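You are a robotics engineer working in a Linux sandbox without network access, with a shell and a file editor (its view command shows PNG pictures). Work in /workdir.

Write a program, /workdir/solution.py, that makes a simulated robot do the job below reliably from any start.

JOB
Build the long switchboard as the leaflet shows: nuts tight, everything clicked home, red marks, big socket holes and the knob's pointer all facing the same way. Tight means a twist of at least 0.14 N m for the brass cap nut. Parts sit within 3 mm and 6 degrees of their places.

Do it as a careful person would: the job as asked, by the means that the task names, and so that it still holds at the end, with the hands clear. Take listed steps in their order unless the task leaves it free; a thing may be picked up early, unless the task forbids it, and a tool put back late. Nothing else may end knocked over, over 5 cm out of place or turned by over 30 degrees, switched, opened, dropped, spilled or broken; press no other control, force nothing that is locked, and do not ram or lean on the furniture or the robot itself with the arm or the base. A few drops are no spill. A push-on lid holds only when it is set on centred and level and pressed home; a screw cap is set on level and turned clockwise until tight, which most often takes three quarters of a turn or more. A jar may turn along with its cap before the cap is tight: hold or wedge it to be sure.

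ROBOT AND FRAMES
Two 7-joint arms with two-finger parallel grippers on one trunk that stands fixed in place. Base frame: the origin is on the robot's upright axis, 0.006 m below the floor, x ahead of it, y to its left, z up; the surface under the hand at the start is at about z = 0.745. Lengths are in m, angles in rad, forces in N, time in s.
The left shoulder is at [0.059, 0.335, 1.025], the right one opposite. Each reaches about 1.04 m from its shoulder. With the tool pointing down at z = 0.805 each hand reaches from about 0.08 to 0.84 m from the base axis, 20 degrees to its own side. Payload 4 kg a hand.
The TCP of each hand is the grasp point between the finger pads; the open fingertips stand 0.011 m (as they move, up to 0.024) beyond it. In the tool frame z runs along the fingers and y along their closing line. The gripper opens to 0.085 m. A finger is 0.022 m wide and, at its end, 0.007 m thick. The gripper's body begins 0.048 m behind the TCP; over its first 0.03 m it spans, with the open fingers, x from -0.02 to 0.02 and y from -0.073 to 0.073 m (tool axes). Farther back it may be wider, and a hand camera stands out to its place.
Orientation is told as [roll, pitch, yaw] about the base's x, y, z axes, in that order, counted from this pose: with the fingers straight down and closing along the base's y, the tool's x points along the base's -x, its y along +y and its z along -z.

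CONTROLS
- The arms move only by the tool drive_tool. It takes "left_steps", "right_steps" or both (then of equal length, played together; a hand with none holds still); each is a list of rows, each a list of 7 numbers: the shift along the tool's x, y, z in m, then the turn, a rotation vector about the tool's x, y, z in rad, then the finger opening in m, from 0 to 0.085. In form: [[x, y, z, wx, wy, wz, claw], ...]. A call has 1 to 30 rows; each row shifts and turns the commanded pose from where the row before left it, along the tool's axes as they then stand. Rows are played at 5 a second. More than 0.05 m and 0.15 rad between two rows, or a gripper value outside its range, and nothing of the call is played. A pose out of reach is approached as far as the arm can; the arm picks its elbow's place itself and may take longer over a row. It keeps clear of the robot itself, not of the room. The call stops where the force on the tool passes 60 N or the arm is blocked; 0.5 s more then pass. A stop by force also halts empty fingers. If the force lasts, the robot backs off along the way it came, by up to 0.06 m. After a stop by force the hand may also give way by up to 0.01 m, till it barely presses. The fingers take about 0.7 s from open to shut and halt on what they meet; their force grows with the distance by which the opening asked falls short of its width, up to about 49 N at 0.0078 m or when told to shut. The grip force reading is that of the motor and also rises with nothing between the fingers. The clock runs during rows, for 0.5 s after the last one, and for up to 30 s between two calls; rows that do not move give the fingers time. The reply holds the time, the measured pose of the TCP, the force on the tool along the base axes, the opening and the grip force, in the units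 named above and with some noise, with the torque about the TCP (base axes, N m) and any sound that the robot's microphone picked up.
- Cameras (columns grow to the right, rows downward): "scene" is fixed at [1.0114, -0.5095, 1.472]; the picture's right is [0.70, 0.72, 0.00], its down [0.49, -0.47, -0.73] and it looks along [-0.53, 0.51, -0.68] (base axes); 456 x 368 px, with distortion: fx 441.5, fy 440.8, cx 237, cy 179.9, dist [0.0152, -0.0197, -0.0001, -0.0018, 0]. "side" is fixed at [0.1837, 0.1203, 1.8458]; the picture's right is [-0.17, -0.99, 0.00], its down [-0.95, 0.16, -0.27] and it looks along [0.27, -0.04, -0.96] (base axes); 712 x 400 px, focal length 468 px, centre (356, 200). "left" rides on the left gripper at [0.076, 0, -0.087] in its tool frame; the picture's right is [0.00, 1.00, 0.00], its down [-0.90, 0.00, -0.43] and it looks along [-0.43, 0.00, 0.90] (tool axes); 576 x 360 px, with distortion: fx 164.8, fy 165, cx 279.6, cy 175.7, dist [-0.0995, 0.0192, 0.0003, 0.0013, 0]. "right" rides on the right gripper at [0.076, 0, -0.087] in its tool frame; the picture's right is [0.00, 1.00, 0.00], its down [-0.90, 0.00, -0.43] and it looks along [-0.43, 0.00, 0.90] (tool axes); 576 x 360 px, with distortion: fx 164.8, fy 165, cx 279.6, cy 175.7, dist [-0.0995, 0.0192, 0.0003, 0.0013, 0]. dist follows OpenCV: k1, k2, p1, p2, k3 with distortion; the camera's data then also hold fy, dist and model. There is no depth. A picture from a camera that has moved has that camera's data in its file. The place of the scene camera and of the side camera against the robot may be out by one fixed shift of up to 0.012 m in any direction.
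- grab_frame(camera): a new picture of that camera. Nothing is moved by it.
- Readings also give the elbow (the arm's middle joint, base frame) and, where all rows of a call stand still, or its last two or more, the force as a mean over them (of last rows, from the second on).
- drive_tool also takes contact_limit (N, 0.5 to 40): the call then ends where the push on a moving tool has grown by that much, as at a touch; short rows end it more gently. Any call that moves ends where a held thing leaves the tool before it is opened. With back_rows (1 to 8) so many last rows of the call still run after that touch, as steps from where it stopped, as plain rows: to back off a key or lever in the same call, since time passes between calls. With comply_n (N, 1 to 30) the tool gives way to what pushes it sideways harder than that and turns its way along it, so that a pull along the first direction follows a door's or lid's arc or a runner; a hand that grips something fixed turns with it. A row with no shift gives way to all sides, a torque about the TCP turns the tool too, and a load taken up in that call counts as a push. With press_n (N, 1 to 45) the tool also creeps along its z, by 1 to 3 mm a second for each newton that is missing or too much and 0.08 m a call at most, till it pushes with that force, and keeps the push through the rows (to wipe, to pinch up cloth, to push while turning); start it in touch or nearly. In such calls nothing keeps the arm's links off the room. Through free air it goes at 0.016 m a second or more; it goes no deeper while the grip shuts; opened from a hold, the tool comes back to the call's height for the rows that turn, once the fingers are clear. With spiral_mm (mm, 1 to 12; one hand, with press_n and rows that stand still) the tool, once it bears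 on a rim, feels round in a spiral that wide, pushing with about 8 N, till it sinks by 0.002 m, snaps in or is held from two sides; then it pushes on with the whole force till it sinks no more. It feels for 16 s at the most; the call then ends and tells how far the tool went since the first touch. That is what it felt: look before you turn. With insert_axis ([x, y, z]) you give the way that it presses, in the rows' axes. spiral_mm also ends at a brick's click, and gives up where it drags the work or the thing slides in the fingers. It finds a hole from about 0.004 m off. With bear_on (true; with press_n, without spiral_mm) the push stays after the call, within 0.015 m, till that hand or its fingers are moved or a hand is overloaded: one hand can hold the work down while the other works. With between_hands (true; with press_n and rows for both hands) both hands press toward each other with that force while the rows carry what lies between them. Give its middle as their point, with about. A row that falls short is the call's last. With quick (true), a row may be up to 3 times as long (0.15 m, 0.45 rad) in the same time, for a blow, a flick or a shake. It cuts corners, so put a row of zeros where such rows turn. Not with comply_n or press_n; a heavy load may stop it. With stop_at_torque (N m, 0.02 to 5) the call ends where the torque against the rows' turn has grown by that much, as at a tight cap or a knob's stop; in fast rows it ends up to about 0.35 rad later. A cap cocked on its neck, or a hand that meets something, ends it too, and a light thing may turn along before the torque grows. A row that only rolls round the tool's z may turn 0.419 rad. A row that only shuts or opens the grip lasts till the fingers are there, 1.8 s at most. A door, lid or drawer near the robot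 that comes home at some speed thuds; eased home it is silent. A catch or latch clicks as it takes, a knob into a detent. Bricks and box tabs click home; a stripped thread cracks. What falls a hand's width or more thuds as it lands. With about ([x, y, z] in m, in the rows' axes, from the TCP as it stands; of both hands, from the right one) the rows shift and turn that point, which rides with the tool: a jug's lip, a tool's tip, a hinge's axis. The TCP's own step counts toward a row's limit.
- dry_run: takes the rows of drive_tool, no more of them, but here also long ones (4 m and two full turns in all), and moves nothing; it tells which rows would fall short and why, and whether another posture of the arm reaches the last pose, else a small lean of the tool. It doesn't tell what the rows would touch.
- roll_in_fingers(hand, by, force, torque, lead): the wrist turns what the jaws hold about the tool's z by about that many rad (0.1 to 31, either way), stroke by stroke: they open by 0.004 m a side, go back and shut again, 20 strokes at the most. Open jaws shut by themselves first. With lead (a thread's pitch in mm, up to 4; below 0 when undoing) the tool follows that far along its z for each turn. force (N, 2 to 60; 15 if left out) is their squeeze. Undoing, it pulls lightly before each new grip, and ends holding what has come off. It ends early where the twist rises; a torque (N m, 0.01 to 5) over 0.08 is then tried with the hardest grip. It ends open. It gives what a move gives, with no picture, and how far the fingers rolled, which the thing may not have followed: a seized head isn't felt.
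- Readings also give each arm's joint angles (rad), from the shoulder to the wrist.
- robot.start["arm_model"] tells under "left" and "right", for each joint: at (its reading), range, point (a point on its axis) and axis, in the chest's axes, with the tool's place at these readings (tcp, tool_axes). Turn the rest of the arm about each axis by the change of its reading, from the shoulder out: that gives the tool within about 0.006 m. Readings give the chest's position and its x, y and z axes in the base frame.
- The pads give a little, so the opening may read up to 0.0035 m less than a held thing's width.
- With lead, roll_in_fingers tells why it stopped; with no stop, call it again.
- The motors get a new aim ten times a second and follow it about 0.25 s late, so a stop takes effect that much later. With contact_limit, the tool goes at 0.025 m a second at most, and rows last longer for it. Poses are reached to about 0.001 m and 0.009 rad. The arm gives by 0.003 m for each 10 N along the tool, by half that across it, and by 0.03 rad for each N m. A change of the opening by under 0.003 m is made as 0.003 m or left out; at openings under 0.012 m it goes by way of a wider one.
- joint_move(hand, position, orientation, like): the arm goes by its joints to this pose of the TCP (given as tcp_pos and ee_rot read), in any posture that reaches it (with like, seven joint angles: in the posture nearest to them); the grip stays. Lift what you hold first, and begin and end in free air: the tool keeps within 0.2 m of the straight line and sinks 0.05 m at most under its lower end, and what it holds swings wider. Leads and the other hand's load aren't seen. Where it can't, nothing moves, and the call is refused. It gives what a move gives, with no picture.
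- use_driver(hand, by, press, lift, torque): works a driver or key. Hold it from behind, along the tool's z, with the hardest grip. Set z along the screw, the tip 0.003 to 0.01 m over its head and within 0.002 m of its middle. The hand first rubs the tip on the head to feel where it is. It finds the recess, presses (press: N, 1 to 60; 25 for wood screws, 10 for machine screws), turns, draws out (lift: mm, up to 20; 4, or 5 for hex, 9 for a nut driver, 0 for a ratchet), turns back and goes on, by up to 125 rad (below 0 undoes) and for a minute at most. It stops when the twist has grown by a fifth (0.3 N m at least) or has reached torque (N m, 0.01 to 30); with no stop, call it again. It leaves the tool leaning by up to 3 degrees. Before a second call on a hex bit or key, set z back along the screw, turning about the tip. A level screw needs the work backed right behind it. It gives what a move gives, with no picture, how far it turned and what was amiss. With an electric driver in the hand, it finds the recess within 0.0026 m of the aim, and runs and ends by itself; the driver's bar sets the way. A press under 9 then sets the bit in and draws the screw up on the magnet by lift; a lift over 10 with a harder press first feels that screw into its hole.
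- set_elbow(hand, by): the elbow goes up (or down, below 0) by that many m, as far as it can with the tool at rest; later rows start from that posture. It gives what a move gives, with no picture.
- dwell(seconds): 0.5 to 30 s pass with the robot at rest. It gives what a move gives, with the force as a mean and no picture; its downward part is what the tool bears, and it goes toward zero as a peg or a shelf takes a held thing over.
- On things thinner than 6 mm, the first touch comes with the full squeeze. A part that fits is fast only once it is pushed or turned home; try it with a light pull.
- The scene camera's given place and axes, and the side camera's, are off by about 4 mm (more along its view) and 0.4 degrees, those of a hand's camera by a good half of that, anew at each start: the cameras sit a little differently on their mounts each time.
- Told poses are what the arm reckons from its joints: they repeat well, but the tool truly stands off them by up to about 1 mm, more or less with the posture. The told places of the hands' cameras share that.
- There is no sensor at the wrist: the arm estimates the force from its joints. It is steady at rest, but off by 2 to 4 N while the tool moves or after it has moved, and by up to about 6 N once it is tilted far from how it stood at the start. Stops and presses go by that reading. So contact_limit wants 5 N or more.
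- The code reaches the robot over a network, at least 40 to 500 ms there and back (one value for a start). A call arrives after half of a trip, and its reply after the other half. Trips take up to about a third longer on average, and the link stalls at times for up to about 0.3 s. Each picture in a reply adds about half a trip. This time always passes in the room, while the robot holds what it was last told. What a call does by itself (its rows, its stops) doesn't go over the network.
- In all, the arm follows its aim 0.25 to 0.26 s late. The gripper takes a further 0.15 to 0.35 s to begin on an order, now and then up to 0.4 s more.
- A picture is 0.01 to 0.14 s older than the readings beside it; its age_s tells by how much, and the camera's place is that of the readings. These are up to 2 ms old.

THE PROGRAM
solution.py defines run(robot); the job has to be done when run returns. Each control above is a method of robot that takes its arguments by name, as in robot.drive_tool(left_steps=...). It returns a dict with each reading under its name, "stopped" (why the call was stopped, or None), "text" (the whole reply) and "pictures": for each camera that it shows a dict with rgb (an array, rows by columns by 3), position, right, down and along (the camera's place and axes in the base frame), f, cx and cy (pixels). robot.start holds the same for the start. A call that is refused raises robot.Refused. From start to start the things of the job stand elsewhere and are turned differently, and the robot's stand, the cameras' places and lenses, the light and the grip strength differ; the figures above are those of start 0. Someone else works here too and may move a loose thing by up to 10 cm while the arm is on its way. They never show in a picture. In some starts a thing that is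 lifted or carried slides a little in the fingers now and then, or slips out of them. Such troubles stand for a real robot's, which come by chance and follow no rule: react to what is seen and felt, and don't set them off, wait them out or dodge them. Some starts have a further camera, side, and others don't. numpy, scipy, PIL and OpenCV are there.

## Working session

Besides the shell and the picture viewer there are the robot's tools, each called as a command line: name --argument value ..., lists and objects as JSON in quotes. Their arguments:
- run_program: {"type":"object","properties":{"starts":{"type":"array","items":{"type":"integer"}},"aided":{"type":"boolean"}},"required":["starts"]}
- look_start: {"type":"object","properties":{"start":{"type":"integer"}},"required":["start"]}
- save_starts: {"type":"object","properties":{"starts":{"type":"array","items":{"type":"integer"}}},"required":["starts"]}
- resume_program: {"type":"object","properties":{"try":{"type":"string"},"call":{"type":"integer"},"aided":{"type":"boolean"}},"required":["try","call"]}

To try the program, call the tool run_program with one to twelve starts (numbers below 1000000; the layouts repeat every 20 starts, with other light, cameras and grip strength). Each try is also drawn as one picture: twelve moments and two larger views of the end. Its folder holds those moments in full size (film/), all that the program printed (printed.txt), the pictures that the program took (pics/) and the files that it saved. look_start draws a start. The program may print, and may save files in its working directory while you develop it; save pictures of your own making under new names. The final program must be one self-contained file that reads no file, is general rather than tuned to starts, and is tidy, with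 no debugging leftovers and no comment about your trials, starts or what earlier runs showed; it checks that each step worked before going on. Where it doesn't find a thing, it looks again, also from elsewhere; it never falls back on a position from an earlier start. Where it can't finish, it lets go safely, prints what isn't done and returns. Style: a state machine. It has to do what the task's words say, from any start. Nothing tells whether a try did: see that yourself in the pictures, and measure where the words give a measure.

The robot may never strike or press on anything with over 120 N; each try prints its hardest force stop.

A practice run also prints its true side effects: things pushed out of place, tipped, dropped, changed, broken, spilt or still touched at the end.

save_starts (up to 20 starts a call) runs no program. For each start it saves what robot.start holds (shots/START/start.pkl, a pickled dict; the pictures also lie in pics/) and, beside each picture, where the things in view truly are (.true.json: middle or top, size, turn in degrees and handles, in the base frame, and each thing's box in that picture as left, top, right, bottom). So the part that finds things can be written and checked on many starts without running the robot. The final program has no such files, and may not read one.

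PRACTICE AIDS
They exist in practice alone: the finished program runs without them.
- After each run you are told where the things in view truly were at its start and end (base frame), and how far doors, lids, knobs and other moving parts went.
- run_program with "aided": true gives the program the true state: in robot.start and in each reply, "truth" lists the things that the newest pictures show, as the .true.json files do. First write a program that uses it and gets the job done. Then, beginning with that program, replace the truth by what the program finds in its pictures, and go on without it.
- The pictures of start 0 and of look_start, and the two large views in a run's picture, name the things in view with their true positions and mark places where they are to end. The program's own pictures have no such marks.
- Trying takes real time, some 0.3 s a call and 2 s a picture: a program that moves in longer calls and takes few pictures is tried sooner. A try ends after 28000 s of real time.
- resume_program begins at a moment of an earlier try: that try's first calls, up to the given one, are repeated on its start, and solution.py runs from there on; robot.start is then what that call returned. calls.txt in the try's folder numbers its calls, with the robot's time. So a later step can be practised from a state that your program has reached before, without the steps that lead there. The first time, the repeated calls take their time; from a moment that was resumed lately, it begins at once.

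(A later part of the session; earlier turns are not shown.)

```bash
cd /workdir && cat src/55_grasps.py src/60_skills.py
```

```text
# ---------------------------------------------------------------------------
# Choosing grasps and ways
# ---------------------------------------------------------------------------

MOST_LEAN, PITCH_STEP = 56, 7.5
SKEWS = (0, -12, 12, -24, 24)
HOVER = 0.025
PAD_SPOTS = np.array(list(product((0, -6, 6), (-3, 0, 2, 3.7, 6, 8.5))))
FINGER_GAPS = ((5 * MM, 0.0), (2.5 * MM, 3.0))

# How near the hand may come to things: (pads or rest of the hand, mm beside, mm above, cost of coming nearer)
MARGINS = [(0, 0, 0.5, np.inf), (1, 3, 1, np.inf), (0, 1, 1.5, 4), (0, 2, 2.2, 2), (0, 4, 2.8, 1), (1, 10, 7, 3)]

# For fitting a part: how far the tool may be pitched against it, and from how high (mm) it may slide into its seat
FITTING = dict(plate=(31, 0), nut=(0, 0), knob=(23, 1), carrier=(23, 2), **dict.fromkeys(CUTOUT_SIZE, (23, 6.5)))

# How many degrees short of standing upright, and of lying on its side, a part may be let go and still settle there
SETTLING = dict(switch=(6, 30), lamp=(8, 32), holder=(10, 30), socket=(22, 32), fan=(25, 25), knob=(30, 15),
                nut=(22, 15), carrier=(3, 15))


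def backed_off(tool, by=HOVER):
    return tool.shifted(-by * tool.R[:, 2])


def equivalent_seats(seat, kind):
    return [seat @ Pose(R=spin(Z, degrees)) for degrees in range(0, 360, SYMMETRY.get(kind, 360))]


@dataclass
class Grasp:
    """The tool's pose in a part's frame, the width held, and the opening before and after."""
    tool: Pose
    width: float
    opening: float
    cost: float


class Handle:
    """Two opposite faces of a part."""

    def __init__(self, shape, solids, axis, for_fitting):
        skin = np.vstack([solid.skin(1.0) for solid in solids])
        faces = [skin[(skin[:, 3:6] @ way > 0.999) & (skin[:, :3] @ way > np.max(skin[:, :3] @ way) - 0.5)]
                 for way in (axis, -axis)]
        first, second = (face[:, :3].mean(0) * shape.size for face in faces)
        self.axis, self.for_fitting = axis, for_fitting
        self.centre, self.width = (first + second) / 2, float((first - second) @ axis)
        self.faces = [((face[:, :3] * shape.size - self.centre) / MM, face[:, 7]) for face in faces]
        around = shape.cloud - self.centre
        self.in_the_way = around[np.abs(around @ axis) > self.width / 2 + 0.4 * MM][::3] / MM

    @lru_cache(None)
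    def approaches(self, skew):
        """The tool's axes for every way to close on these faces, each with its holding costs."""
        ahead = X if self.axis[2] else -Z
        axes = [spin(self.axis, degrees) @ axes_along(ahead, side * self.axis) @ spin(X, skew)
                for degrees in np.arange(0, 360, PITCH_STEP) for side in (1, -1)]
        return [(R, costs) for R in axes for costs in [self.holding_costs(R)] if costs.min() < np.inf]

    def holding_costs(self, R):
        """How poor the hold is with the fingertips at each of PAD_SPOTS."""
        offset, depth = PAD_SPOTS.T[..., None]
        hold = 1
        for points, areas in self.faces:
            x, _, z = (points @ R).T
            inside_pad = 5 - np.hypot(np.maximum(np.abs(x - offset) - 6, 0), np.maximum(z - depth + 5, 0))
            hold = np.minimum(hold, ramp(inside_pad, 0, 4) @ areas / min(0.6 * areas.sum(), 60))
        x, _, z = (self.in_the_way @ R).T
        possible = (hold > 0.15) & ~np.any((np.abs(x - offset) < 12.5) & (z < depth + 1), 1)
        costs = -7 * np.log(np.maximum(hold, 0.1)) + np.abs(PAD_SPOTS - [0, 3.7]) @ [0.12, 0.1]
        return np.where(possible, costs, np.inf)

    def grazing_costs(self, R, ups, floors):
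        """How near the hand comes to level ground, for each of PAD_SPOTS and each way up of the part."""
        up = ups @ R
        tools = (ups @ self.centre - floors - up[:, 2] * fingertip(self.width)) / MM + PAD_SPOTS @ up[:, ::2].T
        lows = [tools + np.min(cloud @ up.T, 0) / MM for cloud in hand_clouds(self.width, self.width)]
        return sum(np.where(lows[piece] < above, penalty, 0) for piece, _, above, penalty in MARGINS)

    def grasps(self, R):
        """The grasps with these tool axes; where they meet the faces askew, the fingers open wider."""
        skew = abs(R[:, 2] @ self.axis)
        return [Grasp(Pose(self.centre + R @ [offset, 0, depth] * MM - R[:, 2] * fingertip(self.width), R),
                      self.width, min(self.width + 2 * gap + 0.04 * round(skew, 2), WIDE_OPEN), cost + extra + 30 * skew)
                for (offset, depth), cost in zip(PAD_SPOTS, self.holding_costs(R)) if cost < np.inf
                for gap, extra in FINGER_GAPS]


class Terrain:
    """The heights of everything that a hand must keep clear of."""

    def __init__(self, bench, height):
        self.bench = bench
        self.widened = {beside: cv2.dilate(height, round_window(2 * beside + 1)) for _, beside, _, _ in MARGINS}

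    def headroom(self, points, beside):
        """By how many mm all these points lie above whatever is within so many mm beside them."""
        points = self.bench.local(points)
        return float(np.min(points[..., 2] - self.widened[beside][cells_under(points)]))

    def crowding(self, tool, grasp, margins=MARGINS):
        """The cost of the hand's nearness to things in a grasp and on its way in."""
        clouds, cost = [tool(cloud) for cloud in hand_clouds(grasp.width, grasp.opening)], 0
        for back, (piece, beside, above, penalty) in product((0, HOVER / 2), margins):
            if self.headroom(clouds[piece] - back * tool.R[:, 2], beside) < above:
                cost += penalty / (2 if back else 1)
                if cost == np.inf:
                    break
        return cost

    def lift_needed(self, tool, cloud):
        """How far a pose must be raised for these points of the hand and its load to travel safely."""
        return max(0.0, (16 - self.headroom(tool(cloud), 10)) * MM)

    def route(self, arm, goal, cloud):
        """Stops that lead up, across at the lowest safe height, and down to a goal."""
        level = [Pose([*pose.p[:2], max(arm.aim.p[2], goal.p[2])], pose.R) for pose in (arm.aim, goal)]
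        lift = max(self.lift_needed(pose, cloud) for pose in arm.path(level[0], level, 0.015, 0.15))
        return [pose.shifted(Z * lift) for pose in level] + [goal]

    def free_spots(self):
        """Places on the bare board with room to set a part down, each with a cost for its tightness."""
        room = cv2.distanceTransform(np.uint8(self.widened[0] == BOARD_TOP), cv2.DIST_L2, 5)
        spots = np.array([(x, y, BOARD_TOP) for x in range(-360, 361, 60) for y in (-155, -125, -95)])
        return [(self.bench.world(spot), 3 * ramp(free, 60, 30)) for spot, free in zip(spots, room[cells_under(spots)]) if free > 30]


@dataclass
class Plan:
    """One pick and place: straight into the part's seat, or to a spot where it can be taken better."""
    arm: Arm
    part: Part
    grasp: Grasp
    goal: Pose
    fits: bool
    cost: float

    @property
    def pick(self):
        return self.part.pose @ self.grasp.tool

    @property
    def place(self):
        return self.goal @ self.grasp.tool


class Planner:
    """Finds the cheapest next move of a part toward its seat; fee is the cost of setting it down on the way."""

    def __init__(self, arms, terrain, part, seat, fee):
        self.arms, self.terrain, self.part, self.fee = arms, terrain, part, fee
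        self.seats = equivalent_seats(seat, part.kind)
        self.most_pitch, self.slide = FITTING[part.kind]

    def best(self):
        plan = self.search(self.sketches([], [0]), None)
        if self.part.kind in RESTS and (plan is None or plan.cost > self.fee):
            spots = self.terrain.free_spots()
            plan = self.search(self.sketches(spots, [0]), plan) or self.search(self.sketches(spots, SKEWS), None)
        return plan

    def fitting_cost(self, handle, R):
        pitch = degrees_between(R[:, 2], -Z)
        square = handle.for_fitting and abs(R[:, 2] @ handle.axis) < 0.01
        return (pitch / 12) ** 2 if square and pitch < self.most_pitch + 0.1 else np.inf

    def releases(self):
        """Attitudes to let go in: upright, nearly so, on its side, nearly so, and as it lies now."""
        shape, up = self.part.shape, self.part.pose.R[2]
        hinges = [handle.axis for handle in shape.handles if handle.for_fitting] if shape.kind in ROUND else [Y]
        hinge = min(hinges, key=lambda axis: abs(up @ axis))
        hinge = hinge if np.cross(up, Z) @ hinge > 0 else -hinge
        lying, (to_stand, to_lie) = RESTS[shape.kind][1], SETTLING[shape.kind]
        tilts = [0, to_stand] * int(up[2] < 0.85) + [lying, lying + to_lie] * int(up[2] < -0.2)
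        as_it_lies = self.terrain.bench.box.R.T @ self.part.pose.R if tilts else np.eye(3)
        return np.array([spin(hinge, tilt) for tilt in tilts] + [as_it_lies])

    def stopovers(self, releases, spots):
        shape = self.part.shape
        for release, degrees, (spot, _) in product(releases, range(0, 360, 30), spots):
            R = self.terrain.bench.box.R @ spin(Z, degrees) @ release
            yield Pose(spot - R @ shape.centre * [1, 1, 0] - Z * np.min(shape.corners @ R[2]), R)

    def sketches(self, spots, skews):
        """Ways to hold the part and places to take it, with a rough cost of all the moves that it then needs."""
        releases = self.releases() if spots else np.zeros((0, 3, 3))
        goals = self.seats + list(self.stopovers(releases, spots))
        poses, ups = stacked([self.part.pose] + goals), releases[:, 2]
        floors, holds, tables = np.min(self.part.shape.corners @ ups.T, 0), [], []
        for handle, skew in product(self.part.shape.handles, skews):
            for R, holding in handle.approaches(skew):
                fitting = self.fitting_cost(handle, R)
                if spots or fitting < np.inf:
                    tools = poses @ Pose(handle.centre - R[:, 2] * 0.017, R)
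                    leaning = np.where(-tools.R[:, 2, 2] < np.cos(np.radians(MOST_LEAN)), np.inf, 0)
                    grazing = handle.grazing_costs(R, ups, floors)
                    holds += [(arm, handle, R) for arm in self.arms]
                    tables += [(np.float32(arm.strain(tools) + leaning), [fitting], holding, grazing) for arm in self.arms]
        strains, fitting, holding, grazing = map(np.array, zip(*tables))
        picking, seating, passing = np.split(strains, [1, 1 + len(self.seats)], 1)
        seating += fitting
        if spots:
            passing += self.outlook(passing.reshape(len(holds), len(ups), -1, len(spots)), seating.min(1),
                                    holding, grazing, [tightness for _, tightness in spots]).ravel()
        costs = picking + np.hstack([seating + (0 if self.part.pose.tilt < 35 else np.inf), passing])
        return sorted([(costs[row, column], *holds[row], goals[column], column < len(self.seats))
                       for row in np.flatnonzero(costs.min(1) < np.inf) for column in np.argsort(costs[row])[:40].tolist()],
                      key=lambda sketch: sketch[0])

    def outlook(self, strains, seating, holding, grazing, tightness):
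        """The cost of stopping over in each attitude, turn and spot, with the up to three moves that follow."""
        nearly = np.arange(grazing.shape[2]) % 2
        carrying = holding + seating[:, None]
        for _ in range(3):
            onward = np.min(strains + np.min(grazing + carrying[..., None], 1)[..., None, None], 0)
            costs = onward[np.arange(len(nearly)) - nearly] + 2 * nearly[:, None, None] + tightness + self.fee
            placing = np.min(strains + costs, (2, 3))
            carrying = np.minimum(carrying, holding + np.min(grazing + placing[:, None], 2))
        return costs

    def search(self, sketches, best):
        """The cheapest plan once the hold and the room for the hand are counted in."""
        bound, known = best.cost if best else np.inf, {}
        for rough_cost, arm, handle, R, goal, fits in sketches:
            if rough_cost >= bound:
                break
            key = (handle, R.tobytes())
            if key not in known:
                known[key] = [(grasp.cost + self.terrain.crowding(self.part.pose @ grasp.tool, grasp), grasp)
                              for grasp in handle.grasps(R) if rough_cost + grasp.cost < bound]
            for cost, grasp in known[key]:
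                if rough_cost + cost < bound:
                    place = (goal @ grasp.tool).shifted(Z * self.slide * MM * fits)
                    cost += rough_cost + self.terrain.crowding(place, grasp, MARGINS[:2] if fits else MARGINS)
                    if cost < bound:
                        best, bound = Plan(arm, self.part, grasp, goal, fits, cost), cost - 0.3
        return best


# ---------------------------------------------------------------------------
# What one arm can do
# ---------------------------------------------------------------------------

TABLE_HEIGHT = 0.745
NEARLY_SHUT, ON_FLANGE_ENDS, BESIDE_CUTOUTS, BESIDE_FLANGES = 0.002, 0.036, 0.05, 0.061
NOT_ENTERED = 8.3 * MM
NUT_TORQUE, NUT_PITCH = 0.28, 0.8

# Where a part lies in the tool frame in the three pictures that fix its pose
PART_IN_VIEWS = np.array([[0.1, 0.09, 0.055], [0.1, -0.09, 0.055], [-0.015, 0, 0.055]])


def parking_pose(arm):
    return Pose([0.4, 0.52 * arm.side, TABLE_HEIGHT + 0.22], pointing_down(180))


def camera_over(arm, frame, point, heading, roll=0):
    """The reachable tool pose that brings the camera nearest to a point of the plate's or the box's frame."""
    R = frame.R @ pointing_down(heading + 90) @ spin(X, roll)
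    return arm.within_reach(Pose(frame(point) - R @ CAMERA_ON_TOOL, R))


def viewpoints(arm, terrain, point, heading):
    """Poses from which the arm sees a point from three sides; it leans outward where the point is far."""
    hinge, cloud = unit(np.cross(point - arm.shoulder, Z)), np.vstack(hand_clouds(WIDE_OPEN, WIDE_OPEN))
    for lean in (0, 10, 20, 30):
        R = spin(hinge, lean) @ pointing_down(heading)
        tools = [Pose(point - R @ offset, R) for offset in PART_IN_VIEWS]
        tools = [tool.shifted(Z * terrain.lift_needed(tool, cloud)) for tool in tools]
        if all(np.linalg.norm(arm.to_wrist(tool.p, R)) < arm.span[1] for tool in tools):
            break
    return [tool.shifted(Z * terrain.lift_needed(tool, cloud)) for tool in map(arm.within_reach, tools)]


def fingertips_on(point, R, opening):
    """The pose with these axes in which the lowest part of the fingertips is around a point."""
    pads = hand_clouds(opening, opening)[0] @ R.T
    lowest = pads[pads[:, 2] < pads[:, 2].min() + 0.5 * MM].mean(0)
    return Pose(point - lowest + R[:, 1] * (lowest @ R[:, 1]), R)


def touching_axes(arm, spot):
    """The easiest tool axes for touching a spot of the plate with the fingers spread across it."""
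    pitches = np.arange(-30, 31, 5)
    axes = np.array([spot.R @ pointing_down(heading, pitch) for heading in (0, 180) for pitch in pitches])
    costs = arm.strain(Pose(spot.p - 0.02 * axes[..., 2], axes)) + np.abs(np.tile(pitches, 2)) / 3
    return axes[np.argmin(costs - axes[..., 0] @ arm.aim.R[:, 0])]


def touch(arm, spot, opening, above=0.013, below=0.004):
    """Feel down with the fingertips; tells how far above the spot they meet something."""
    level = fingertips_on(spot.p, touching_axes(arm, spot), opening)
    arm.grip(opening)
    arm.go(level.shifted(Z * above))
    if not arm.feel(level.shifted(-Z * (below + 6 * GIVE_PER_NEWTON))):
        raise Setback("the fingertips met nothing")
    return arm.pose.p[2] - level.p[2]


def rise(arm, by=0.015):
    arm.go(arm.aim.shifted(Z * by))


def height_over_seat(arm, seat, plate, opening):
    """How far a part stands above its seat, felt against the plate beside it."""
    part = touch(arm, seat, opening)
    rise(arm)
    beside = touch(arm, seat.shifted(-Z * plate.inverse(seat.p)[2]), BESIDE_FLANGES)
    rise(arm, 0.045)
    return part - beside


def take(arm, plan):
    """Close on the part from the hovering pose and ease it off its bed; gives its pose in the tool frame."""
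    grasp = plan.grasp
    swing = fingertip(grasp.width) - fingertip(grasp.opening)
    short = arm.feel(backed_off(plan.pick, -swing - 0.7 * MM))
    trouble = short > 5 * MM and "the fingers met something on their way in"
    if not trouble:
        arm.go(backed_off(plan.pick, short))
        arm.grip(0)
        if abs(arm.width - grasp.width) > 3 * MM + max(grasp.opening - grasp.width - 10 * MM, 0):
            trouble = f"the fingers closed to {arm.width / MM:.0f} mm instead of {grasp.width / MM:.0f} mm"
        elif arm.feel(arm.aim.shifted(Z * 0.015), 5 * MM, 10.0):
            trouble = "the part did not come free"
    if trouble:
        arm.grip(grasp.opening)
        arm.shunned.append(plan.pick)
        raise Setback(trouble)
    return grasp.tool.inverse.shifted(Z * short)


def let_go(arm, opening):
    arm.grip(opening)
    arm.go(backed_off(arm.aim))


def put_down(arm, tool, opening):
    """Lower the held part from just above a pose until it bears, and let go."""
    arm.feel(tool.shifted(-Z * 2 * MM))
    let_go(arm, opening)


def slide_in(arm, tool):
    """Lower the held part into its seat, feeling round for the way in where it lands on the rim."""
    arm.feel(tool.shifted(Z * MM))
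    for width in (3, 5):
        if arm.pose.p[2] - tool.p[2] > NOT_ENTERED:
            arm.press(9, -Z, spiral_mm=width)
            arm.ease(9, -Z)
    if arm.pose.p[2] - tool.p[2] > NOT_ENTERED:
        raise Setback("it did not enter its seat")


def click_home(arm, seat, plate, opening):
    """Press a part that sits loosely in its seat with the fingertips until it clicks."""
    if not -2.5 * MM < touch(arm, seat, opening) < NOT_ENTERED:
        raise Setback("it is not in its seat")
    for force in (25, 35, 45):
        clicked = "snap" in str(arm.press(force, -Z).get("heard"))
        if clicked:
            break
    arm.ease(force, -Z)
    rise(arm)
    if not clicked and height_over_seat(arm, seat, plate, opening) > 0.7 * MM:
        raise Setback("it did not click home")


def screw_tight(arm, seat, plate, width):
    """Roll a nut that sits on its stud down until it is tight."""
    if not -2 * MM < touch(arm, seat, NEARLY_SHUT, above=0.015) < NOT_ENTERED:
        raise Setback("it is not on its stud")
    rise(arm, 0.005)
    for _ in range(6):
        arm.grip(width + 0.012)
        upright = pointing_down(np.degrees(heading_of(arm.pose.R)))
        arm.go(fingertips_on(seat.p - Z * 7.5 * MM, upright, width))
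        reply = arm.rig.call("roll_in_fingers", hand=arm.name, by=20.0, force=15.0, torque=NUT_TORQUE, lead=NUT_PITCH)
        arm.aim, arm.opening = arm.pose, arm.width
        if "rose to the torque" in str(reply["stopped"]):
            break
    else:
        raise Setback("it did not get tight")
    arm.grip(width + 0.012)
    rise(arm, 0.025)
    if height_over_seat(arm, seat, plate, NEARLY_SHUT) > 1.5 * MM:
        raise Setback("it jammed before it was down")
```

```bash
cd /workdir && cat src/70_builder.py; cat dev/harness.py
```

```text
# ---------------------------------------------------------------------------
# The state machine
# ---------------------------------------------------------------------------

MOST_SETBACKS, MOST_STOPOVERS = 8, 10
SLIGHTLY, ANYHOW = [0.003] * 3 + [0.001, 0.001, 0.01], [0.004] * 3 + [0.04, 0.04, 0.03]


class State(Enum):
    FIND_KIT = auto()
    CALIBRATE = auto()
    SURVEY = auto()
    CHOOSE = auto()
    LOCATE = auto()
    PICK = auto()
    SET_DOWN = auto()
    ALIGN = auto()
    INSERT = auto()
    FASTEN = auto()
    RECOVER = auto()
    FINISH = auto()
    DONE = auto()


@dataclass(eq=False)
class Job:
    """A part to fit: its kind, where its top belongs (mm from the middle of the plate's top), and what it goes on."""
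    kind: str
    x: float
    z: float
    needs: str = "plate"
    stopovers: int = 0
    setbacks: int = 0

    def __str__(self):
        return f"{self.kind} at {self.x:+.0f} mm"


def leaflet():
    """The jobs in the leaflet's order."""
    slot = dict(SLOTS)
    return [Job("plate", 0, 0, "box"), Job("nut", STUD_X, 13.7), Job("nut", -STUD_X, 13.7),
            *(Job(kind, x, FLANGE) for step in ("socket", "switch", "holder", "lamp", "fan")
              for kind, x in SLOTS if kind == step),
            Job("knob", slot["fan"], 22, "fan"), Job("carrier", slot["holder"], 17.3, "holder")]


class Builder:
    """Each state is a method of the same name that returns the next state or raises a Setback."""

    def __init__(self, robot):
        self.rig = Rig(robot)
        self.views = [View(arm.camera, robot.start["pictures"][arm.name], arm.width) for arm in self.rig.arms]
        self.jobs, self.failed = leaflet(), []
        self.plate, self.scale = None, 1.0
        self.bench = self.stock = None
        self.surveys = self.sought_in_vain = 0
        self.plan = self.hold = None

    def run(self):
        state = State.FIND_KIT
        while state is not State.DONE:
            state = self.step(state)

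    def step(self, state):
        try:
            return getattr(self, state.name.lower())()
        except Setback as setback:
            print(f"{self.job}, {state.name}: {setback}")
            self.job.setbacks += 1
            return State.RECOVER if self.job.setbacks < MOST_SETBACKS + 3 else State.FINISH

    # ---- what the states share ----

    @property
    def job(self):
        return self.jobs[0]

    @property
    def arm(self):
        return self.plan.arm

    @property
    def seat(self):
        if self.job.kind == "plate":
            return self.bench.pose(0, 0, PLATE_THICKNESS)
        return self.plate @ Pose(np.array([self.job.x, 0, self.job.z]) * MM * self.scale)

    @property
    def seated_tool(self):
        """Where the tool is when the held part is in its seat, turned the way that was planned."""
        seat = min(equivalent_seats(self.seat, self.job.kind), key=lambda pose: pose.gap(self.plan.goal)[1])
        return seat @ self.hold.inverse

    def terrain(self, without=None):
        return Terrain(self.bench, self.stock.obstacles(without))

    def best_plan(self, parts):
        fee = 10 + 4 * self.job.stopovers
        plans = [Planner(self.rig.arms, self.terrain(part), part, self.seat, fee).best() for part in parts]
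        if not any(plans):
            for arm in self.rig.arms:
                arm.shunned.clear()
            for part in parts:
                self.stock.forget(part)
            raise Setback("there is no way to take it")
        return min(filter(None, plans), key=lambda plan: plan.cost)

    def park(self, arm):
        goal = parking_pose(arm)
        if arm.pose.gap(goal)[0] > 0.02:
            arm.go(arm.within_reach(arm.pose.shifted(Z * max(goal.p[2] - 0.06 - arm.pose.p[2], 0))), exact=False)
            arm.opening = WIDE_OPEN
            arm.go(goal, quick=True)

    def make_room_for(self, arm):
        self.park(next(other for other in self.rig.arms if other is not arm))

    def travel(self, goal, opening):
        """Bring the empty hand over everything to a pose, changing its opening on the way."""
        up, *onward = self.terrain().route(self.arm, goal, np.vstack(hand_clouds(*sorted([self.arm.opening, opening]))))
        self.arm.go(up)
        self.arm.grip(opening)
        self.arm.go(*onward, quick=True)

    def carry(self, goal):
        cloud = np.vstack([*hand_clouds(*[self.plan.grasp.width] * 2), self.hold(self.plan.part.shape.cloud[::20])])
        self.arm.go(*self.terrain().route(self.arm, goal, cloud))
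        if not self.arm.holding:
            raise Setback("it slipped out of the fingers")

    def porch(self, tool):
        """From the tool's pose at the seat, the pose in front of the box in which part and seat are both in view."""
        return tool.shifted(self.bench.box.R @ [0, -0.105, 0.04])

    def refit_plate(self, views, spread=SLIGHTLY):
        filled = [self.plate.inverse(part.pose.p)[0] / MM / self.scale for part in self.stock.fitted] if self.stock else []
        edges = sum((cutout for cutout, (_, x) in zip(CUTOUTS, SLOTS) if not np.isclose(x, filled, atol=10).any()), PLATE_RIM)
        plate, fit = refit(views, self.plate, self.scale, [(edges, BLUE)], spread)
        if fit.share > 0.35:
            self.plate = plate
        return fit.share > 0.35

    def seek_plate(self, arm):
        """Fit the plate where it was last seen, or else wherever it shows now."""
        for height in (0.17, 0.27):
            views = []
            for x in (-0.14, -0.03):
                arm.go(camera_over(arm, self.bench.box, [x * arm.side, -0.05, height], 180 + 90 * arm.side),
                       quick=True, exact=False)
                views.append(arm.look())
            for guess in [self.plate] + [spot_plate(view, self.plate.p[2]) for view in views]:
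                if guess:
                    self.plate = refit(views, guess, self.scale, [(PLATE_RIM, BLUE)], 3 * np.array(ANYHOW), (10, 8, 6, 3))[0]
                    if self.refit_plate(views, ANYHOW):
                        return
        raise Setback("it is not in sight")

    # ---- the states ----

    def find_kit(self):
        for x, y in ((0.5, 0.25), (0.4, 0.4), (0.6, 0.2)):
            guesses = list(filter(None, (spot_plate(view, TABLE_HEIGHT + 0.028) for view in self.views)))
            if guesses:
                break
            self.rig.go({arm: Pose([x, y * arm.side, TABLE_HEIGHT + 0.3], pointing_down(180)) for arm in self.rig.arms})
            self.views = [arm.look() for arm in self.rig.arms]
        else:
            raise Setback("the kit is not in sight")
        self.rig.go({arm: camera_over(arm, guesses[0], [-0.25 * arm.side, 0.03, 0.28], 180) for arm in self.rig.arms},
                    quick=True, exact=False)
        views, self.views = self.views + [arm.look() for arm in self.rig.arms], []
        self.plate, self.scale, _ = calibrate(views, guesses[0], 1.0, PLATE_RIM, (10, 10, 6, 4, 2))
        return State.CALIBRATE

    def calibrate(self):
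        """Find how the cameras sit on the hands by looking at the plate and by touching it; then find the box."""
        views = []
        for arm in self.rig.arms:
            self.make_room_for(arm)
            for x, y, z, turned, roll in ((-0.16, 0.06, 0.17, 90, 0), (-0.02, 0.1, 0.17, 90, 0), (-0.1, 0.08, 0.2, 0, -30),
                                          (0.13, 0.04, 0.18, -90, 0)):
                arm.go(camera_over(arm, self.plate, [x * arm.side, y, z], 180 + turned * arm.side, roll * arm.side),
                       quick=True, exact=False)
                views.append(arm.look())
        plate, scale, _ = calibrate(views, self.plate, self.scale, PLATE_RIM, (7, 7, 4, 2))
        self.plate, self.scale, fit = calibrate(views, plate, scale, PLATE_EDGES, (2, 1.5, 1.5))
        if fit.share < 0.5:
            raise Setback("the pictures of it do not agree")
        box = self.plate @ Pose(-PLATE_ON_BATTENS * MM * self.scale)
        for arm in reversed(self.rig.arms):
            self.make_room_for(arm)
            batten = Pose(X * -BATTEN_X * arm.side * MM * self.scale)
            arm.go(Pose(self.plate(batten.p) + Z * 0.08, touching_axes(arm, self.plate @ batten)), quick=True)
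            if not self.refit_plate([arm.look()]):
                raise Setback("it is not where it was")
            arm.camera.mount = arm.camera.mount.shifted(-Z * touch(arm, self.plate @ batten, BESIDE_CUTOUTS, below=0.007))
            rise(arm, 0.07)
        box, fit = refit(views, box, self.scale, [(BOX_EDGES, ORANGE)], SLIGHTLY)
        if fit.share < 0.25:
            raise Setback("the box is not in sight")
        self.bench = Bench(box, self.scale)
        self.stock = Stock(self.bench, [job.kind for job in self.jobs[1:]])
        return State.SURVEY

    def survey(self):
        """Sweep both cameras over the bench, along another zigzag each time."""
        views = []
        for arm in self.rig.arms:
            self.park(arm)
        for step in range(9):
            y, z = (-0.13, 0.01)[(step + self.surveys) % 2], 0.125 + 0.03 * (self.job.kind != "plate")
            self.rig.go({arm: camera_over(arm, self.bench.box, [step / 16 - 0.25 - 0.28 * arm.side, y, z], 180 + 90 * arm.side)
                         for arm in self.rig.arms}, quick=True, exact=False)
            views += [arm.look() for arm in self.rig.arms]
        if not self.surveys:
            self.bench.balance(views)
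            self.bench.chart_surroundings(views)
        self.stock.update(views)
        self.surveys, self.sought_in_vain = self.surveys + 1, self.stock.missing
        return State.CHOOSE

    def choose(self):
        while self.jobs and (self.job.setbacks >= MOST_SETBACKS or self.job.stopovers >= MOST_STOPOVERS
                             or self.job.needs in [job.kind for job in self.failed]):
            self.failed.append(self.jobs.pop(0))
        if not self.jobs:
            return State.FINISH
        parts = [part for part in [Part(self.stock.shapes["plate"], self.plate), *self.stock.loose] if part.kind == self.job.kind]
        if not parts or self.stock.missing > self.sought_in_vain:
            self.job.setbacks += 2 * (not parts)
            return State.SURVEY
        self.plan = self.best_plan(parts)
        return State.LOCATE

    def locate(self):
        """Look closely at the chosen part and plan anew for how it lies now."""
        arm, part = self.arm, self.plan.part
        self.make_room_for(arm)
        if part.kind == "plate":
            self.seek_plate(arm)
            self.plan = self.best_plan([Part(part.shape, self.plate)])
            return State.PICK
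        views = []
        middle, wound = arm.winding(self.plan.pick.p, self.plan.pick.R)
        for tool in viewpoints(arm, self.terrain(), part.centre, np.degrees(middle + np.clip(wound, -1.8, 1.8))):
            self.travel(tool, WIDE_OPEN)
            views.append(arm.look())
        self.stock.forget(part)
        others = self.stock.loose
        self.stock.update(views, part.centre)
        found = [seen for seen in self.stock.loose if seen not in others and seen.kind == self.job.kind
                 and np.linalg.norm(seen.centre - part.centre) < 0.03]
        if not found:
            self.job.setbacks += 1
            return State.CHOOSE
        self.plan = self.best_plan(found)
        return State.PICK

    def pick(self):
        arm, plan = self.arm, self.plan
        self.make_room_for(arm)
        onward = [self.porch(plan.place)] * plan.fits + [plan.place.shifted(Z * 0.04), plan.place]
        beyond_reach = arm.first_out_of_reach([backed_off(plan.pick), plan.pick, plan.pick.shifted(Z * 0.05), *onward])
        if beyond_reach:
            arm.shunned.append(min(plan.pick, plan.place, key=beyond_reach.gap))
            self.job.setbacks += 0.2
            self.plan = self.best_plan([plan.part])
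            return State.PICK if self.job.setbacks < MOST_SETBACKS else State.CHOOSE
        self.travel(backed_off(plan.pick), plan.grasp.opening)
        self.hold = take(arm, plan)
        self.stock.forget(plan.part)
        return State.ALIGN if plan.fits else State.SET_DOWN

    def set_down(self):
        tool = self.plan.goal @ self.hold.inverse
        self.carry(tool.shifted(Z * 0.012))
        put_down(self.arm, tool, self.plan.grasp.opening)
        self.leave_at(self.plan.goal)
        self.job.stopovers += 1
        return State.CHOOSE

    def leave_at(self, pose):
        """Note that the part is out of the hand and about where it must be."""
        self.plan, self.hold = replace(self.plan, part=replace(self.plan.part, pose=pose)), None
        if self.job.kind == "plate":
            self.plate = pose
        else:
            self.stock.expect(self.plan.part)

    def align(self):
        """In front of the box, see how the part sits in the fingers and where its seat is now."""
        self.carry(self.porch(self.plan.place))
        view = self.arm.look()
        held = view.tool @ self.hold
        if self.job.kind == "plate":
            held = refit([view], held, self.scale, [(PLATE_EDGES, BLUE)], ANYHOW)[0]
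            self.bench.box = refit([view], self.bench.box, self.scale, [(BOX_EDGES, ORANGE)], SLIGHTLY)[0]
        else:
            x, y, z = view.tool.R.T
            freedom = [[*x * MM, 0, 0, 0], [*z * MM, 0, 0, 0], [0, 0, 0, *y * 0.06]]
            held = Tracker(self.bench, [view], Part(self.plan.part.shape, held), True).corrected(np.array(freedom)).pose
            if not self.refit_plate([view]):
                raise Setback("the plate is not where it was")
        hold = view.tool.inverse @ held
        if np.greater(hold.gap(self.hold), (7 * MM, 15)).any():
            raise Setback("it slid too far in the fingers")
        self.hold = hold
        return State.INSERT

    def insert(self):
        tool = self.seated_tool
        self.carry(tool.shifted(Z * 0.022))
        slide_in(self.arm, tool)
        self.leave_at(tool @ self.hold)
        let_go(self.arm, self.plan.grasp.opening)
        return State.FASTEN

    def fasten(self):
        arm, kind = self.arm, self.job.kind
        if kind == "plate":
            self.seek_plate(arm)
            if np.greater(self.plate.gap(self.seat), (3 * MM, 1.2)).any():
                raise Setback("it does not lie flat on the box")
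            self.bench.mount_plate()
        else:
            if kind == "nut":
                screw_tight(arm, self.seat, self.plate, self.plan.grasp.width)
            else:
                if kind == "knob":
                    self.set_pointer()
                click_home(arm, self.seat, self.plate, ON_FLANGE_ENDS if kind in CUTOUT_SIZE else NEARLY_SHUT)
            self.stock.forget(self.plan.part)
            self.stock.fitted.append(self.plan.part)
        self.jobs.pop(0)
        for arm in self.rig.arms:
            arm.shunned.clear()
        return State.CHOOSE

    def set_pointer(self):
        """Turn the knob, which still sits loosely on its shaft, until its pointer faces the right way."""
        arm, grasp = self.arm, self.plan.grasp
        for _ in range(3):
            arm.grip(WIDE_OPEN)
            knob = Tracker(self.bench, [arm.look()], self.plan.part, False).corrected(NO_TILTING)
            error = turn_vector(knob.pose.R @ self.seat.R.T) * Z
            if abs(np.degrees(error[2])) < 3.5:
                return
            arm.grip(grasp.opening)
            arm.feel(self.seat.shifted(Z * MM) @ grasp.tool)
            arm.grip(0)
            arm.go(self.seat.nudged(np.r_[Z * MM, -error]) @ grasp.tool, exact=False)
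            let_go(arm, grasp.opening)

    def recover(self):
        """Put back what is held, get the hand clear, and look where the part has got to."""
        if not self.stock:
            for arm in self.rig.arms:
                self.park(arm)
                arm.camera.mount = arm.camera.told_mount
            return State.FIND_KIT
        if not self.plan:
            return State.CHOOSE
        arm = self.arm
        arm.drive(arm.rest(4))
        if self.hold and arm.holding:
            self.plan = replace(self.plan, goal=self.plan.part.pose)
            return State.SET_DOWN
        if self.hold:
            fallen = arm.pose @ self.hold
            spot = self.bench.local(fallen(self.plan.part.shape.centre))
            self.leave_at(fallen.shifted(Z * (self.bench.height[cells_under(spot)] + 10 - spot[2]) * MM))
        arm.grip(max(arm.opening, self.plan.grasp.opening))
        arm.go(backed_off(arm.pose), exact=False)
        return State.LOCATE if self.job.setbacks < MOST_SETBACKS and self.plan.part in self.stock.loose else State.CHOOSE

    def finish(self):
        for arm in self.rig.arms:
            try:
                if arm.holding:
                    put_down(arm, arm.aim.shifted(-Z * 0.085), self.plan.grasp.opening)
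                self.park(arm)
            except Setback as setback:
                print(f"The {arm.name} hand is not parked: {setback}")
        undone = self.failed + self.jobs
        print(f"Not done: {', '.join(map(str, undone))}." if undone else "The switchboard is built.")
        return State.DONE


def run(robot):
    Builder(robot).run()


# ======================= dev harness =======================
import pickle as _pk, time as _tm, os as _os, traceback as _tb, json as _js, zlib as _zl
np.set_printoptions(precision=1,suppress=True,linewidth=250)
def log(*a): print(*a,file=open('log.txt','a'))
def six(P): return np.r_[P.p*1e3,np.degrees(turn_vector(P.R))]
def _ev(**k): _pk.dump(k,open('events.pkl','ab'))
def _pp(P): return None if P is None else (P.p,P.R)
def _part(p): return (p.kind,_pp(p.pose),p.score)
_NAMES={'clip-in socket':'socket','clip-in switch':'switch','brass cap nut':'nut','fan speed module':'fan','fuse carrier':'carrier','fuse holder':'holder','pilot lamp module':'lamp','fan speed knob':'knob','long cover plate':'plate'}
class _Spy:
    def __init__(s,robot): s.r=robot; s.n=0; s.start=robot.start; s.Refused=robot.Refused; s.truth=None; s.t=0; s.b=None
    def __getattr__(s,name):
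        def f(**kw):
            s.n+=1
            try: r=getattr(s.r,name)(**kw)
            except s.Refused as e: log('   REFUSED',name,e); raise
            if name=='grab_frame': s.truth=r.get('truth'); s.pic=r['pictures'][kw['camera']]; return r
            if name=='dry_run':
                if 'fall short' in r['text']: log('   dry',r['text'][:260])
                return r
            s.t=r.get('time_s',s.t)
            for h in HANDS:
                rows=kw.get(h+'_steps')
                if rows or kw.get('hand')==h:
                    o={k:v for k,v in kw.items() if 'steps' not in k and v and k not in('hand','insert_axis')}
                    print(s.n,s.t,name[:5],h[0],len(rows or []),o or '',np.array(r[h+'_tcp_pos'])*1e3,np.degrees(r[h+'_ee_rot']),'w',r[h+'_grip_width'],'F',r[h+'_ft_force'],'q',r[h+'_joint angles'],r.get('heard') or '',(r['stopped'] or '')[:150],file=open('calls.log','a'))
            if r.get('heard'): log('   heard',r['heard'],kw.get('press_n'))
            if 'spiral_mm' in kw or name=='roll_in_fingers': log('   ',name[:4],kw.get('spiral_mm',''),(r['stopped'] or '')[:170],[(k[:30],v) for k,v in r.items() if 'roll' in k][:1])
            return r
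        return f
_look=Arm.look
def _look2(a):
    v=_look(a); s=a.rig.robot
    _ev(e='view',n=s.n,hand=a.name,pic={k:x for k,x in s.pic.items() if k!='rgb'},opening=v.opening,mount=_pp(a.camera.mount),truth=s.truth); return v
Arm.look=_look2
_touch=touch
def touch(*a,**k):
    h=_touch(*a,**k); log('   touch %.1f'%(h*1e3)); return h
_feel=Arm.feel
def _feel2(a,g,*r):
    x=_feel(a,g,*r)
    if x and a.opening not in(NEARLY_SHUT,ON_FLANGE_ENDS,BESIDE_CUTOUTS,BESIDE_FLANGES): log('   feel short %.1f'%(x*1e3))
    return x
Arm.feel=_feel2
_corr=Tracker.corrected
def _corr2(t,f):
    p=_corr(t,f); log('   track',six(t.expected.pose.inverse@p.pose),'sc %.0f'%p.score,'before',_vs(t.expected),'after',_vs(p)); return p
Tracker.corrected=_corr2
def _vs(part):
    T=[t for t in _S.truth or [] if t['name'] in _NAMES]
    if not T: return ''
    c=part.shape.corners; c=part.pose((c.min(0)+c.max(0))/2); t=min(T,key=lambda t:np.linalg.norm(t['centre']-c))
    yaw=np.degrees(wrapped(np.arctan2(part.pose.R[1,0],part.pose.R[0,0])-np.radians(t['yaw'])))
    return '<%s%s yaw%.0f tilt%d>'%('' if _NAMES[t['name']]==part.kind else 'IS '+t['name'],(c-t['centre'])*1e3,yaw,t['tilt'])
def _desc(pl,b):
    g=pl.grasp; h=[h for h in pl.part.shape.handles if h.width==g.width][0]; o=g.tool.R.T@(g.tool.p-h.centre)*1e3+[0,0,fingertip(g.width)*1e3]
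    return '%s t%.0f sc%.0f %s %s c%.0f w%.0f gap%.0f off%.0f d%.0f th%.0f lean %.0f/%.0f%s'%(b.local(pl.part.centre).round(),pl.part.pose.tilt,pl.part.score,pl.arm.name[0],'FIT' if pl.fits else 'set',pl.cost,g.width*1e3,(g.opening-g.width)*500,o[0],o[2],180-g.tool.tilt,180-pl.pick.tilt,180-pl.place.tilt,'' if pl.fits else ' -> %s t%.0f'%(b.local(pl.goal.p)[:2].round(),pl.goal.tilt))
def _snap(b,state):
    d=dict(e='state',state=state.name,n=_S.n,t=_S.t,plate=_pp(b.plate),scale=b.scale,mounts=[_pp(a.camera.mount) for a in b.rig.arms],greys=[a.camera.grey for a in b.rig.arms],
           openings=[a.opening for a in b.rig.arms],jobs=[vars(j).copy() for j in b.jobs],hold=_pp(b.hold),surveys=b.surveys)
    if b.stock: d.update(box=_pp(b.bench.box),finds=[[_part(p) for p in f.values()] for f in b.stock.finds],fitted=[_part(p) for p in b.stock.fitted])
    if b.plan: g=b.plan.grasp; d['plan']=(b.rig.arms.index(b.arm),_part(b.plan.part),(_pp(g.tool),g.width,g.opening,g.cost),_pp(b.plan.goal),b.plan.fits,b.plan.cost)
    if b.surveys and not _os.path.exists('maps.npz'): np.savez_compressed('maps.npz',h=b.bench.height,s=b.bench.surface,c=b.stock.cables)
    _ev(**d)
def events(run):
    out=[]
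    with open(f'/workdir/runs/{run}/events.pkl','rb') as f:
        while f.peek(1): out.append(_pk.load(f))
    return out
def restore(b,run,d):
    b.plate=Pose(*d['plate']); b.scale=d['scale']; b.jobs=[Job(**{k:v for k,v in j.items() if k in Job.__dataclass_fields__}) for j in d['jobs']]; b.surveys=d['surveys']; b.hold=d['hold'] and Pose(*d['hold'])
    for a,m,g,o in zip(b.rig.arms,d['mounts'],d['greys'],d['openings']): a.camera.mount=Pose(*m); a.camera.grey=g; a.opening=o
    if 'box' not in d: return
    b.bench=Bench(Pose(*d['box']),b.scale); b.stock=st=Stock(b.bench,[j.kind for j in leaflet()[1:]])
    if b.surveys: m=np.load(f'/workdir/runs/{run}/maps.npz'); b.bench.height,b.bench.surface,st.cables=m['h'],m['s'],m['c']
    if not b.jobs or b.job.kind!='plate': b.bench.mount_plate()
    mk=lambda p: Part(st.shapes[p[0]],Pose(*p[1]),p[2])
    st.finds=[{p[0]:mk(p) for p in f} for f in d['finds']]; st.fitted=[mk(p) for p in d['fitted']]
    if 'plan' in d:
        i,p,g,goal,fits,c=d['plan']; part=([q for f in st.finds for q in f.values() if q.kind==p[0] and np.allclose(q.pose.p,p[1][0])]+[mk(p)])[0]
        b.plan=Plan(b.rig.arms[i],part,Grasp(Pose(*g[0]),*g[1:]),Pose(*goal),bool(fits),c)
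def run(robot):
    global _S
    _S=_Spy(robot); state=State.FIND_KIT; sn=int(_os.getcwd().split('start')[-1])
    try:
        if robot.start['time_s']>0:
            src=_js.load(open('/workdir/dev/resume.json'))[str(sn)]
            _S.start=_pk.load(open(f'/workdir/runs/{src}/start.pkl','rb')); b=Builder(_S); b.rig.call('dwell',seconds=0.5)
            d=min([e for e in events(src) if e['e']=='state'],key=lambda e:abs(e['t']-robot.start['time_s'])); restore(b,src,d); state=State[d['state']]
            b.job.setbacks=0
            for a in b.rig.arms: a.aim=a.pose
        else: b=Builder(_S)
        _pk.dump(_S.start,open('start.pkl','wb'))
        while state is not State.DONE and not _os.path.exists('/tmp/stop_all') and not _os.path.exists('stop'):
            _snap(b,state); was=state; job=b.jobs and b.job; n=_S.n; f=getattr(b,state.name.lower())
            def wrap():
                try: return f()
                except Setback as e: log('  !!',was.name,'@%d'%n,str(e)[:200]); raise
            setattr(b,was.name.lower(),wrap); state=b.step(state); delattr(b,was.name.lower())
            if was is State.LOCATE: log('@%d %.0fs'%(n,_S.t),job,*((_desc(b.plan,b.bench),_vs(b.plan.part)) if state is State.PICK else ['!! not found']))
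            elif was in(State.SURVEY,State.CALIBRATE,State.FINISH): log('@%d %.0fs'%(n,_S.t),was.name,'k%.3f'%b.scale,'missing',b.stock and b.stock.missing,'cpu %.0f'%_tm.process_time(),[str(j) for j in b.failed] or '')
        _snap(b,state)
    except Exception: log(_tb.format_exc())
```

```bash
cd /workdir && cat dev/off.py dev/mock.py dev/sl.sh dev/cl.sh dev/h1.py; ls runs | tail -12; df -h /workdir | tail -1
```

```text
"""Offline access to a run: B(run, call) -> Builder at the last state change at or before that call; V(run,b,call) -> View."""
import os,sys,pickle,time
os.environ['OPENBLAS_NUM_THREADS']='1'
import glob
open('/tmp/solh_%d.py'%os.getpid(),'w').write(''.join(open(f).read() for f in sorted(glob.glob('/workdir/src/*.py'))+['/workdir/dev/harness.py']))
sys.dont_write_bytecode=True; sys.path[:0]=['/tmp','/workdir/dev']
S=__import__('solh_%d'%os.getpid()); os.remove(S.__file__)
globals().update({k:v for k,v in vars(S).items() if not k.startswith('__')})
from show import sheet,up
from functools import lru_cache
events=lru_cache(4)(events); Tracker.corrected=S._corr; desc=S._desc
def B(run,n):
    class R0: start=pickle.load(open(f'/workdir/runs/{run}/start.pkl','rb'))
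    b=Builder(R0); restore(b,run,[e for e in events(run) if e['e']=='state' and e['n']<=n][-1]); return b
def V(run,b,n0,count=1):
    out=[]
    E=[e for e in events(run) if e['e']=='view']; F=sorted(glob.glob(f"/workdir/runs/{run}/pics/*.png"),key=lambda f:int(os.path.basename(f).split('_')[0]))[-len(E):]
    for e,f in [(e,f) for e,f in zip(E,F) if e['n']>n0][:count]:
        v=View(b.rig.arms[HANDS.index(e['hand'])].camera,dict(e['pic'],rgb=cv2.imread(f)[...,::-1]),e['opening']); v.truth=e['truth']; v.n=e['n']; out.append(v)
    return out
def draw(crop,part,z=2,cut=24,text=''):
    im=up(np.clip(crop.rgb*1.25,0,255).astype(np.uint8),z).copy()
    if part is not None:
        sm=part.shape.fine; p=np.float32(crop.eye.inverse(part.centre))[None]; R=np.float32(crop.eye.R.T@part.pose.R)[None]
        line=np.argmax(SIGHT_LINES@(-R[0].T@unit(p[0]))); u,v=crop.pixels(p,R,sm.edge_points)
        for a,b,w in zip(u[0],v[0],sm.lengths[line]):
            if w>0: im[min(int((b+.5)*z),len(im)-1),min(int((a+.5)*z),len(im)-1)]=(0,255,0)
        u,v=crop.pixels(p,R,np.float32(np.array([[0,0,0],[0,.012,0]])-part.shape.centre).T)
        cv2.circle(im,(int((u[0,1]+.5)*z),int((v[0,1]+.5)*z)),1,(0,120,255),-1)
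    im=im[cut*z:-cut*z,cut*z:-cut*z].copy()
    for i,t in enumerate(text.split('|')): cv2.putText(im,t,(2,11+12*i),0,0.38,(255,255,0),1)
    return im
def picks(b,part):
    te=b.terrain(part)
    for h in part.shape.handles:
        for a in b.rig.arms:
            o=[(180-T.tilt,180-g[0].tool.tilt,float(a.strain(T)),min(x.cost+te.crowding(part.pose@x.tool,x) for x in g)) for R,_ in h.approaches(0) for g in [h.grasps(R)] for T in [part.pose@g[0].tool] if T.tilt>124]
            o=sorted(x for x in o if np.isfinite(x).all())
            if o: print(' w%.0f'%(h.width*1e3),a.name[0],' '.join('%.0f/%.0f:%.0f+%.0f'%x for x in sorted(o,key=lambda x:x[2]+x[3])[:5]))
"""Kinematic mock: runs the state machine from a checkpoint with stubbed perception, to catch plain errors."""
import os,sys,pickle,tempfile,random
os.environ['OPENBLAS_NUM_THREADS']='1'
os.system('sh /workdir/dev/mk.sh'); sys.dont_write_bytecode=True; sys.path.insert(0,'/workdir')
import solution as S
from solution import *
run_=sys.argv[1]; trouble=float(sys.argv[2]) if len(sys.argv)>2 else 0
os.chdir(tempfile.mkdtemp()); st=pickle.load(open(f'/workdir/runs/{run_}/start.pkl','rb'))
class M:
    class Refused(Exception): pass
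    start=st; r=dict(st)
    def drive_tool(s,**k):
        r=s.r=dict(s.r,stopped=None,heard='snap' if k.get('press_n',0)>20 and random.random()<.4 else None)
        for a in b.rig.arms:
            rows=k.get(a.name+'_steps')
            if not rows: continue
            P=a.pose; lim=3 if k.get('quick') else 1; assert len(rows)<=30
            for w in rows:
                assert all(type(x) is float for x in w) and np.linalg.norm(w[:3])<=.05*lim and np.linalg.norm(w[3:6])<=.15*lim and 0<=w[6]<=.085,w
                P=P@Pose(w[:3],turn(w[3:6]))
                d=np.linalg.norm(a.to_wrist(P.p,P.R))
                if not a.span[0]-.02<d<a.span[1]+.013: print('reach',b.job,state,round(d,3))
            r[a.name+'_tcp_pos']=P.p; r[a.name+'_ee_rot']=Rotation.from_matrix(P.R@TOOL_DOWN).as_euler('xyz')
            r[a.name+'_joint angles']=[0]*6+[-a.side*a.winding(P.p,P.R)[1]]; r[a.name+'_grip_width']=w[6] or b.plan.grasp.width
            if w[6]==0 and random.random()<trouble: r['stopped']=random.choice(['the held thing left the tool','force'])
            r['time_s']+=len(rows)/5+.7
        return r
    def roll_in_fingers(s,**k): return dict(s.r,stopped='rose to the torque')
    def dry_run(s,**k): return dict(text='every row is in reach')
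    def set_elbow(s,**k): return s.r
    def grab_frame(s,camera):
        a=b.rig.arms[HANDS.index(camera)]; E=a.pose@a.camera.told_mount
        return dict(pictures={camera:dict(st['pictures'][camera],position=E.p,right=E.R[:,0],down=E.R[:,1],along=E.R[:,2])})
S._S=S._Spy(M()); b=Builder(S._S); restore(b,run_,[e for e in events(run_) if e.get('state')=='CHOOSE'][0])
S.refit=lambda v,p,*a: (p,Fit(0,1,1,0)); S.spot_plate=lambda *a: None
f=Arm.feel; Arm.feel=lambda a,g,*r: f(a,g.shifted(Z*.0075),*r)+1 if sys._getframe(1).f_code.co_name=='touch' else f(a,g,*r)
def upd(s,views,near=None):
    p=b.plan.part; t=p.pose.tilt; g=p.pose
    if b.job.stopovers:
        r=max(x for x in RESTS[p.kind] if x<=t+10); R=spin(unit(np.cross(g.R[:,2],Z)),t-r)@g.R; q=p.centre-R@p.shape.centre; q[2]=p.corners[:,2].min()-np.min(p.shape.corners@R[2]); g=Pose(q,R)
    s.expect(Part(p.shape,g,2000))
Stock.update=upd; c=Tracker.corrected; Tracker.corrected=lambda t,*a: (c(t,*a),t.expected)[1]
state=State.CHOOSE
while state is not State.DONE: state=b.step(state)
import time; print('robot s',S._S.t,'calls',S._S.n,'cpu',time.process_time())
# short log: one line per pick
sed -e 's/  */ /g; s/\[ /[/g; s/ \]/]/g; s/the twist at the wrist rose to the torque asked for/TIGHT/; s/ mm / /; s/ at / /; s/\. / /g; s/\.\]/]/g; s/ gap5//; s/ off-\?0//; s/ th0//; s/ lean 0\/0//; s/ tilt0//g; s/ yaw-\?0>/>/g; s/feel short/fs/; s/heard //; s/ t0//g; s/stopped in row [0-9]* ([a-z]* hand): //; s/it sank and bears again.*/sank/; s/; the commanded pose is now the measured one//; s/ \[\]//; s/\[(.fingers rolled., \([0-9]*\)[^]]*\]/\1/; s/ after <[^>]*>//; s/ before//; s/driv/spiral/' /workdir/runs/$1/log.txt | tr '\n' '|' | sed 's/|@/\n@/g; s/| /|/g'; echo
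awk -v a=$2 -v b=$3 '$1>=a && $1<=b' /workdir/runs/$1/calls.log | sed -e "s/  */ /g; s/\[ /[/g; s/ \]/]/g; s/\. / /g; s/\.\]/]/g; s/ drive//; s/{'quick': True}/Q/; s/{'contact_limit': \([0-9]*\).0}/C\1/; s/stopped in row [0-9]* ([a-z]* hand): //; s/the force on the tool changed.*/TOUCH/; s/it sank and.*/sank/; ${4:-s/ q \[[^]]*\]//}"
from off import *
ims=[]
for run,idx in (('019_start2',(1,3,5,8,10,13,14)),('019_start0',(1,3,5,6,7,9,-1))):
    E=[e for e in events(run) if e.get('state')=='ALIGN']
    for i in idx:
        e=E[i]; b=B(run,e['n']); v=V(run,b,e['n'])[0]; p=Part(b.plan.part.shape,v.tool@b.hold); c=Crop(b.bench,v,p.centre,held=True)
        ims.append(draw(c,p,2,20,p.kind))
sheet(ims,7)
013_start2
014_start2
015_start2
016_start2
017_start0
017_start16
017_start18
017_start2
018_start2
019_start0
019_start18
019_start2
/dev/vda        252G  2.4G   79G   3% /
```

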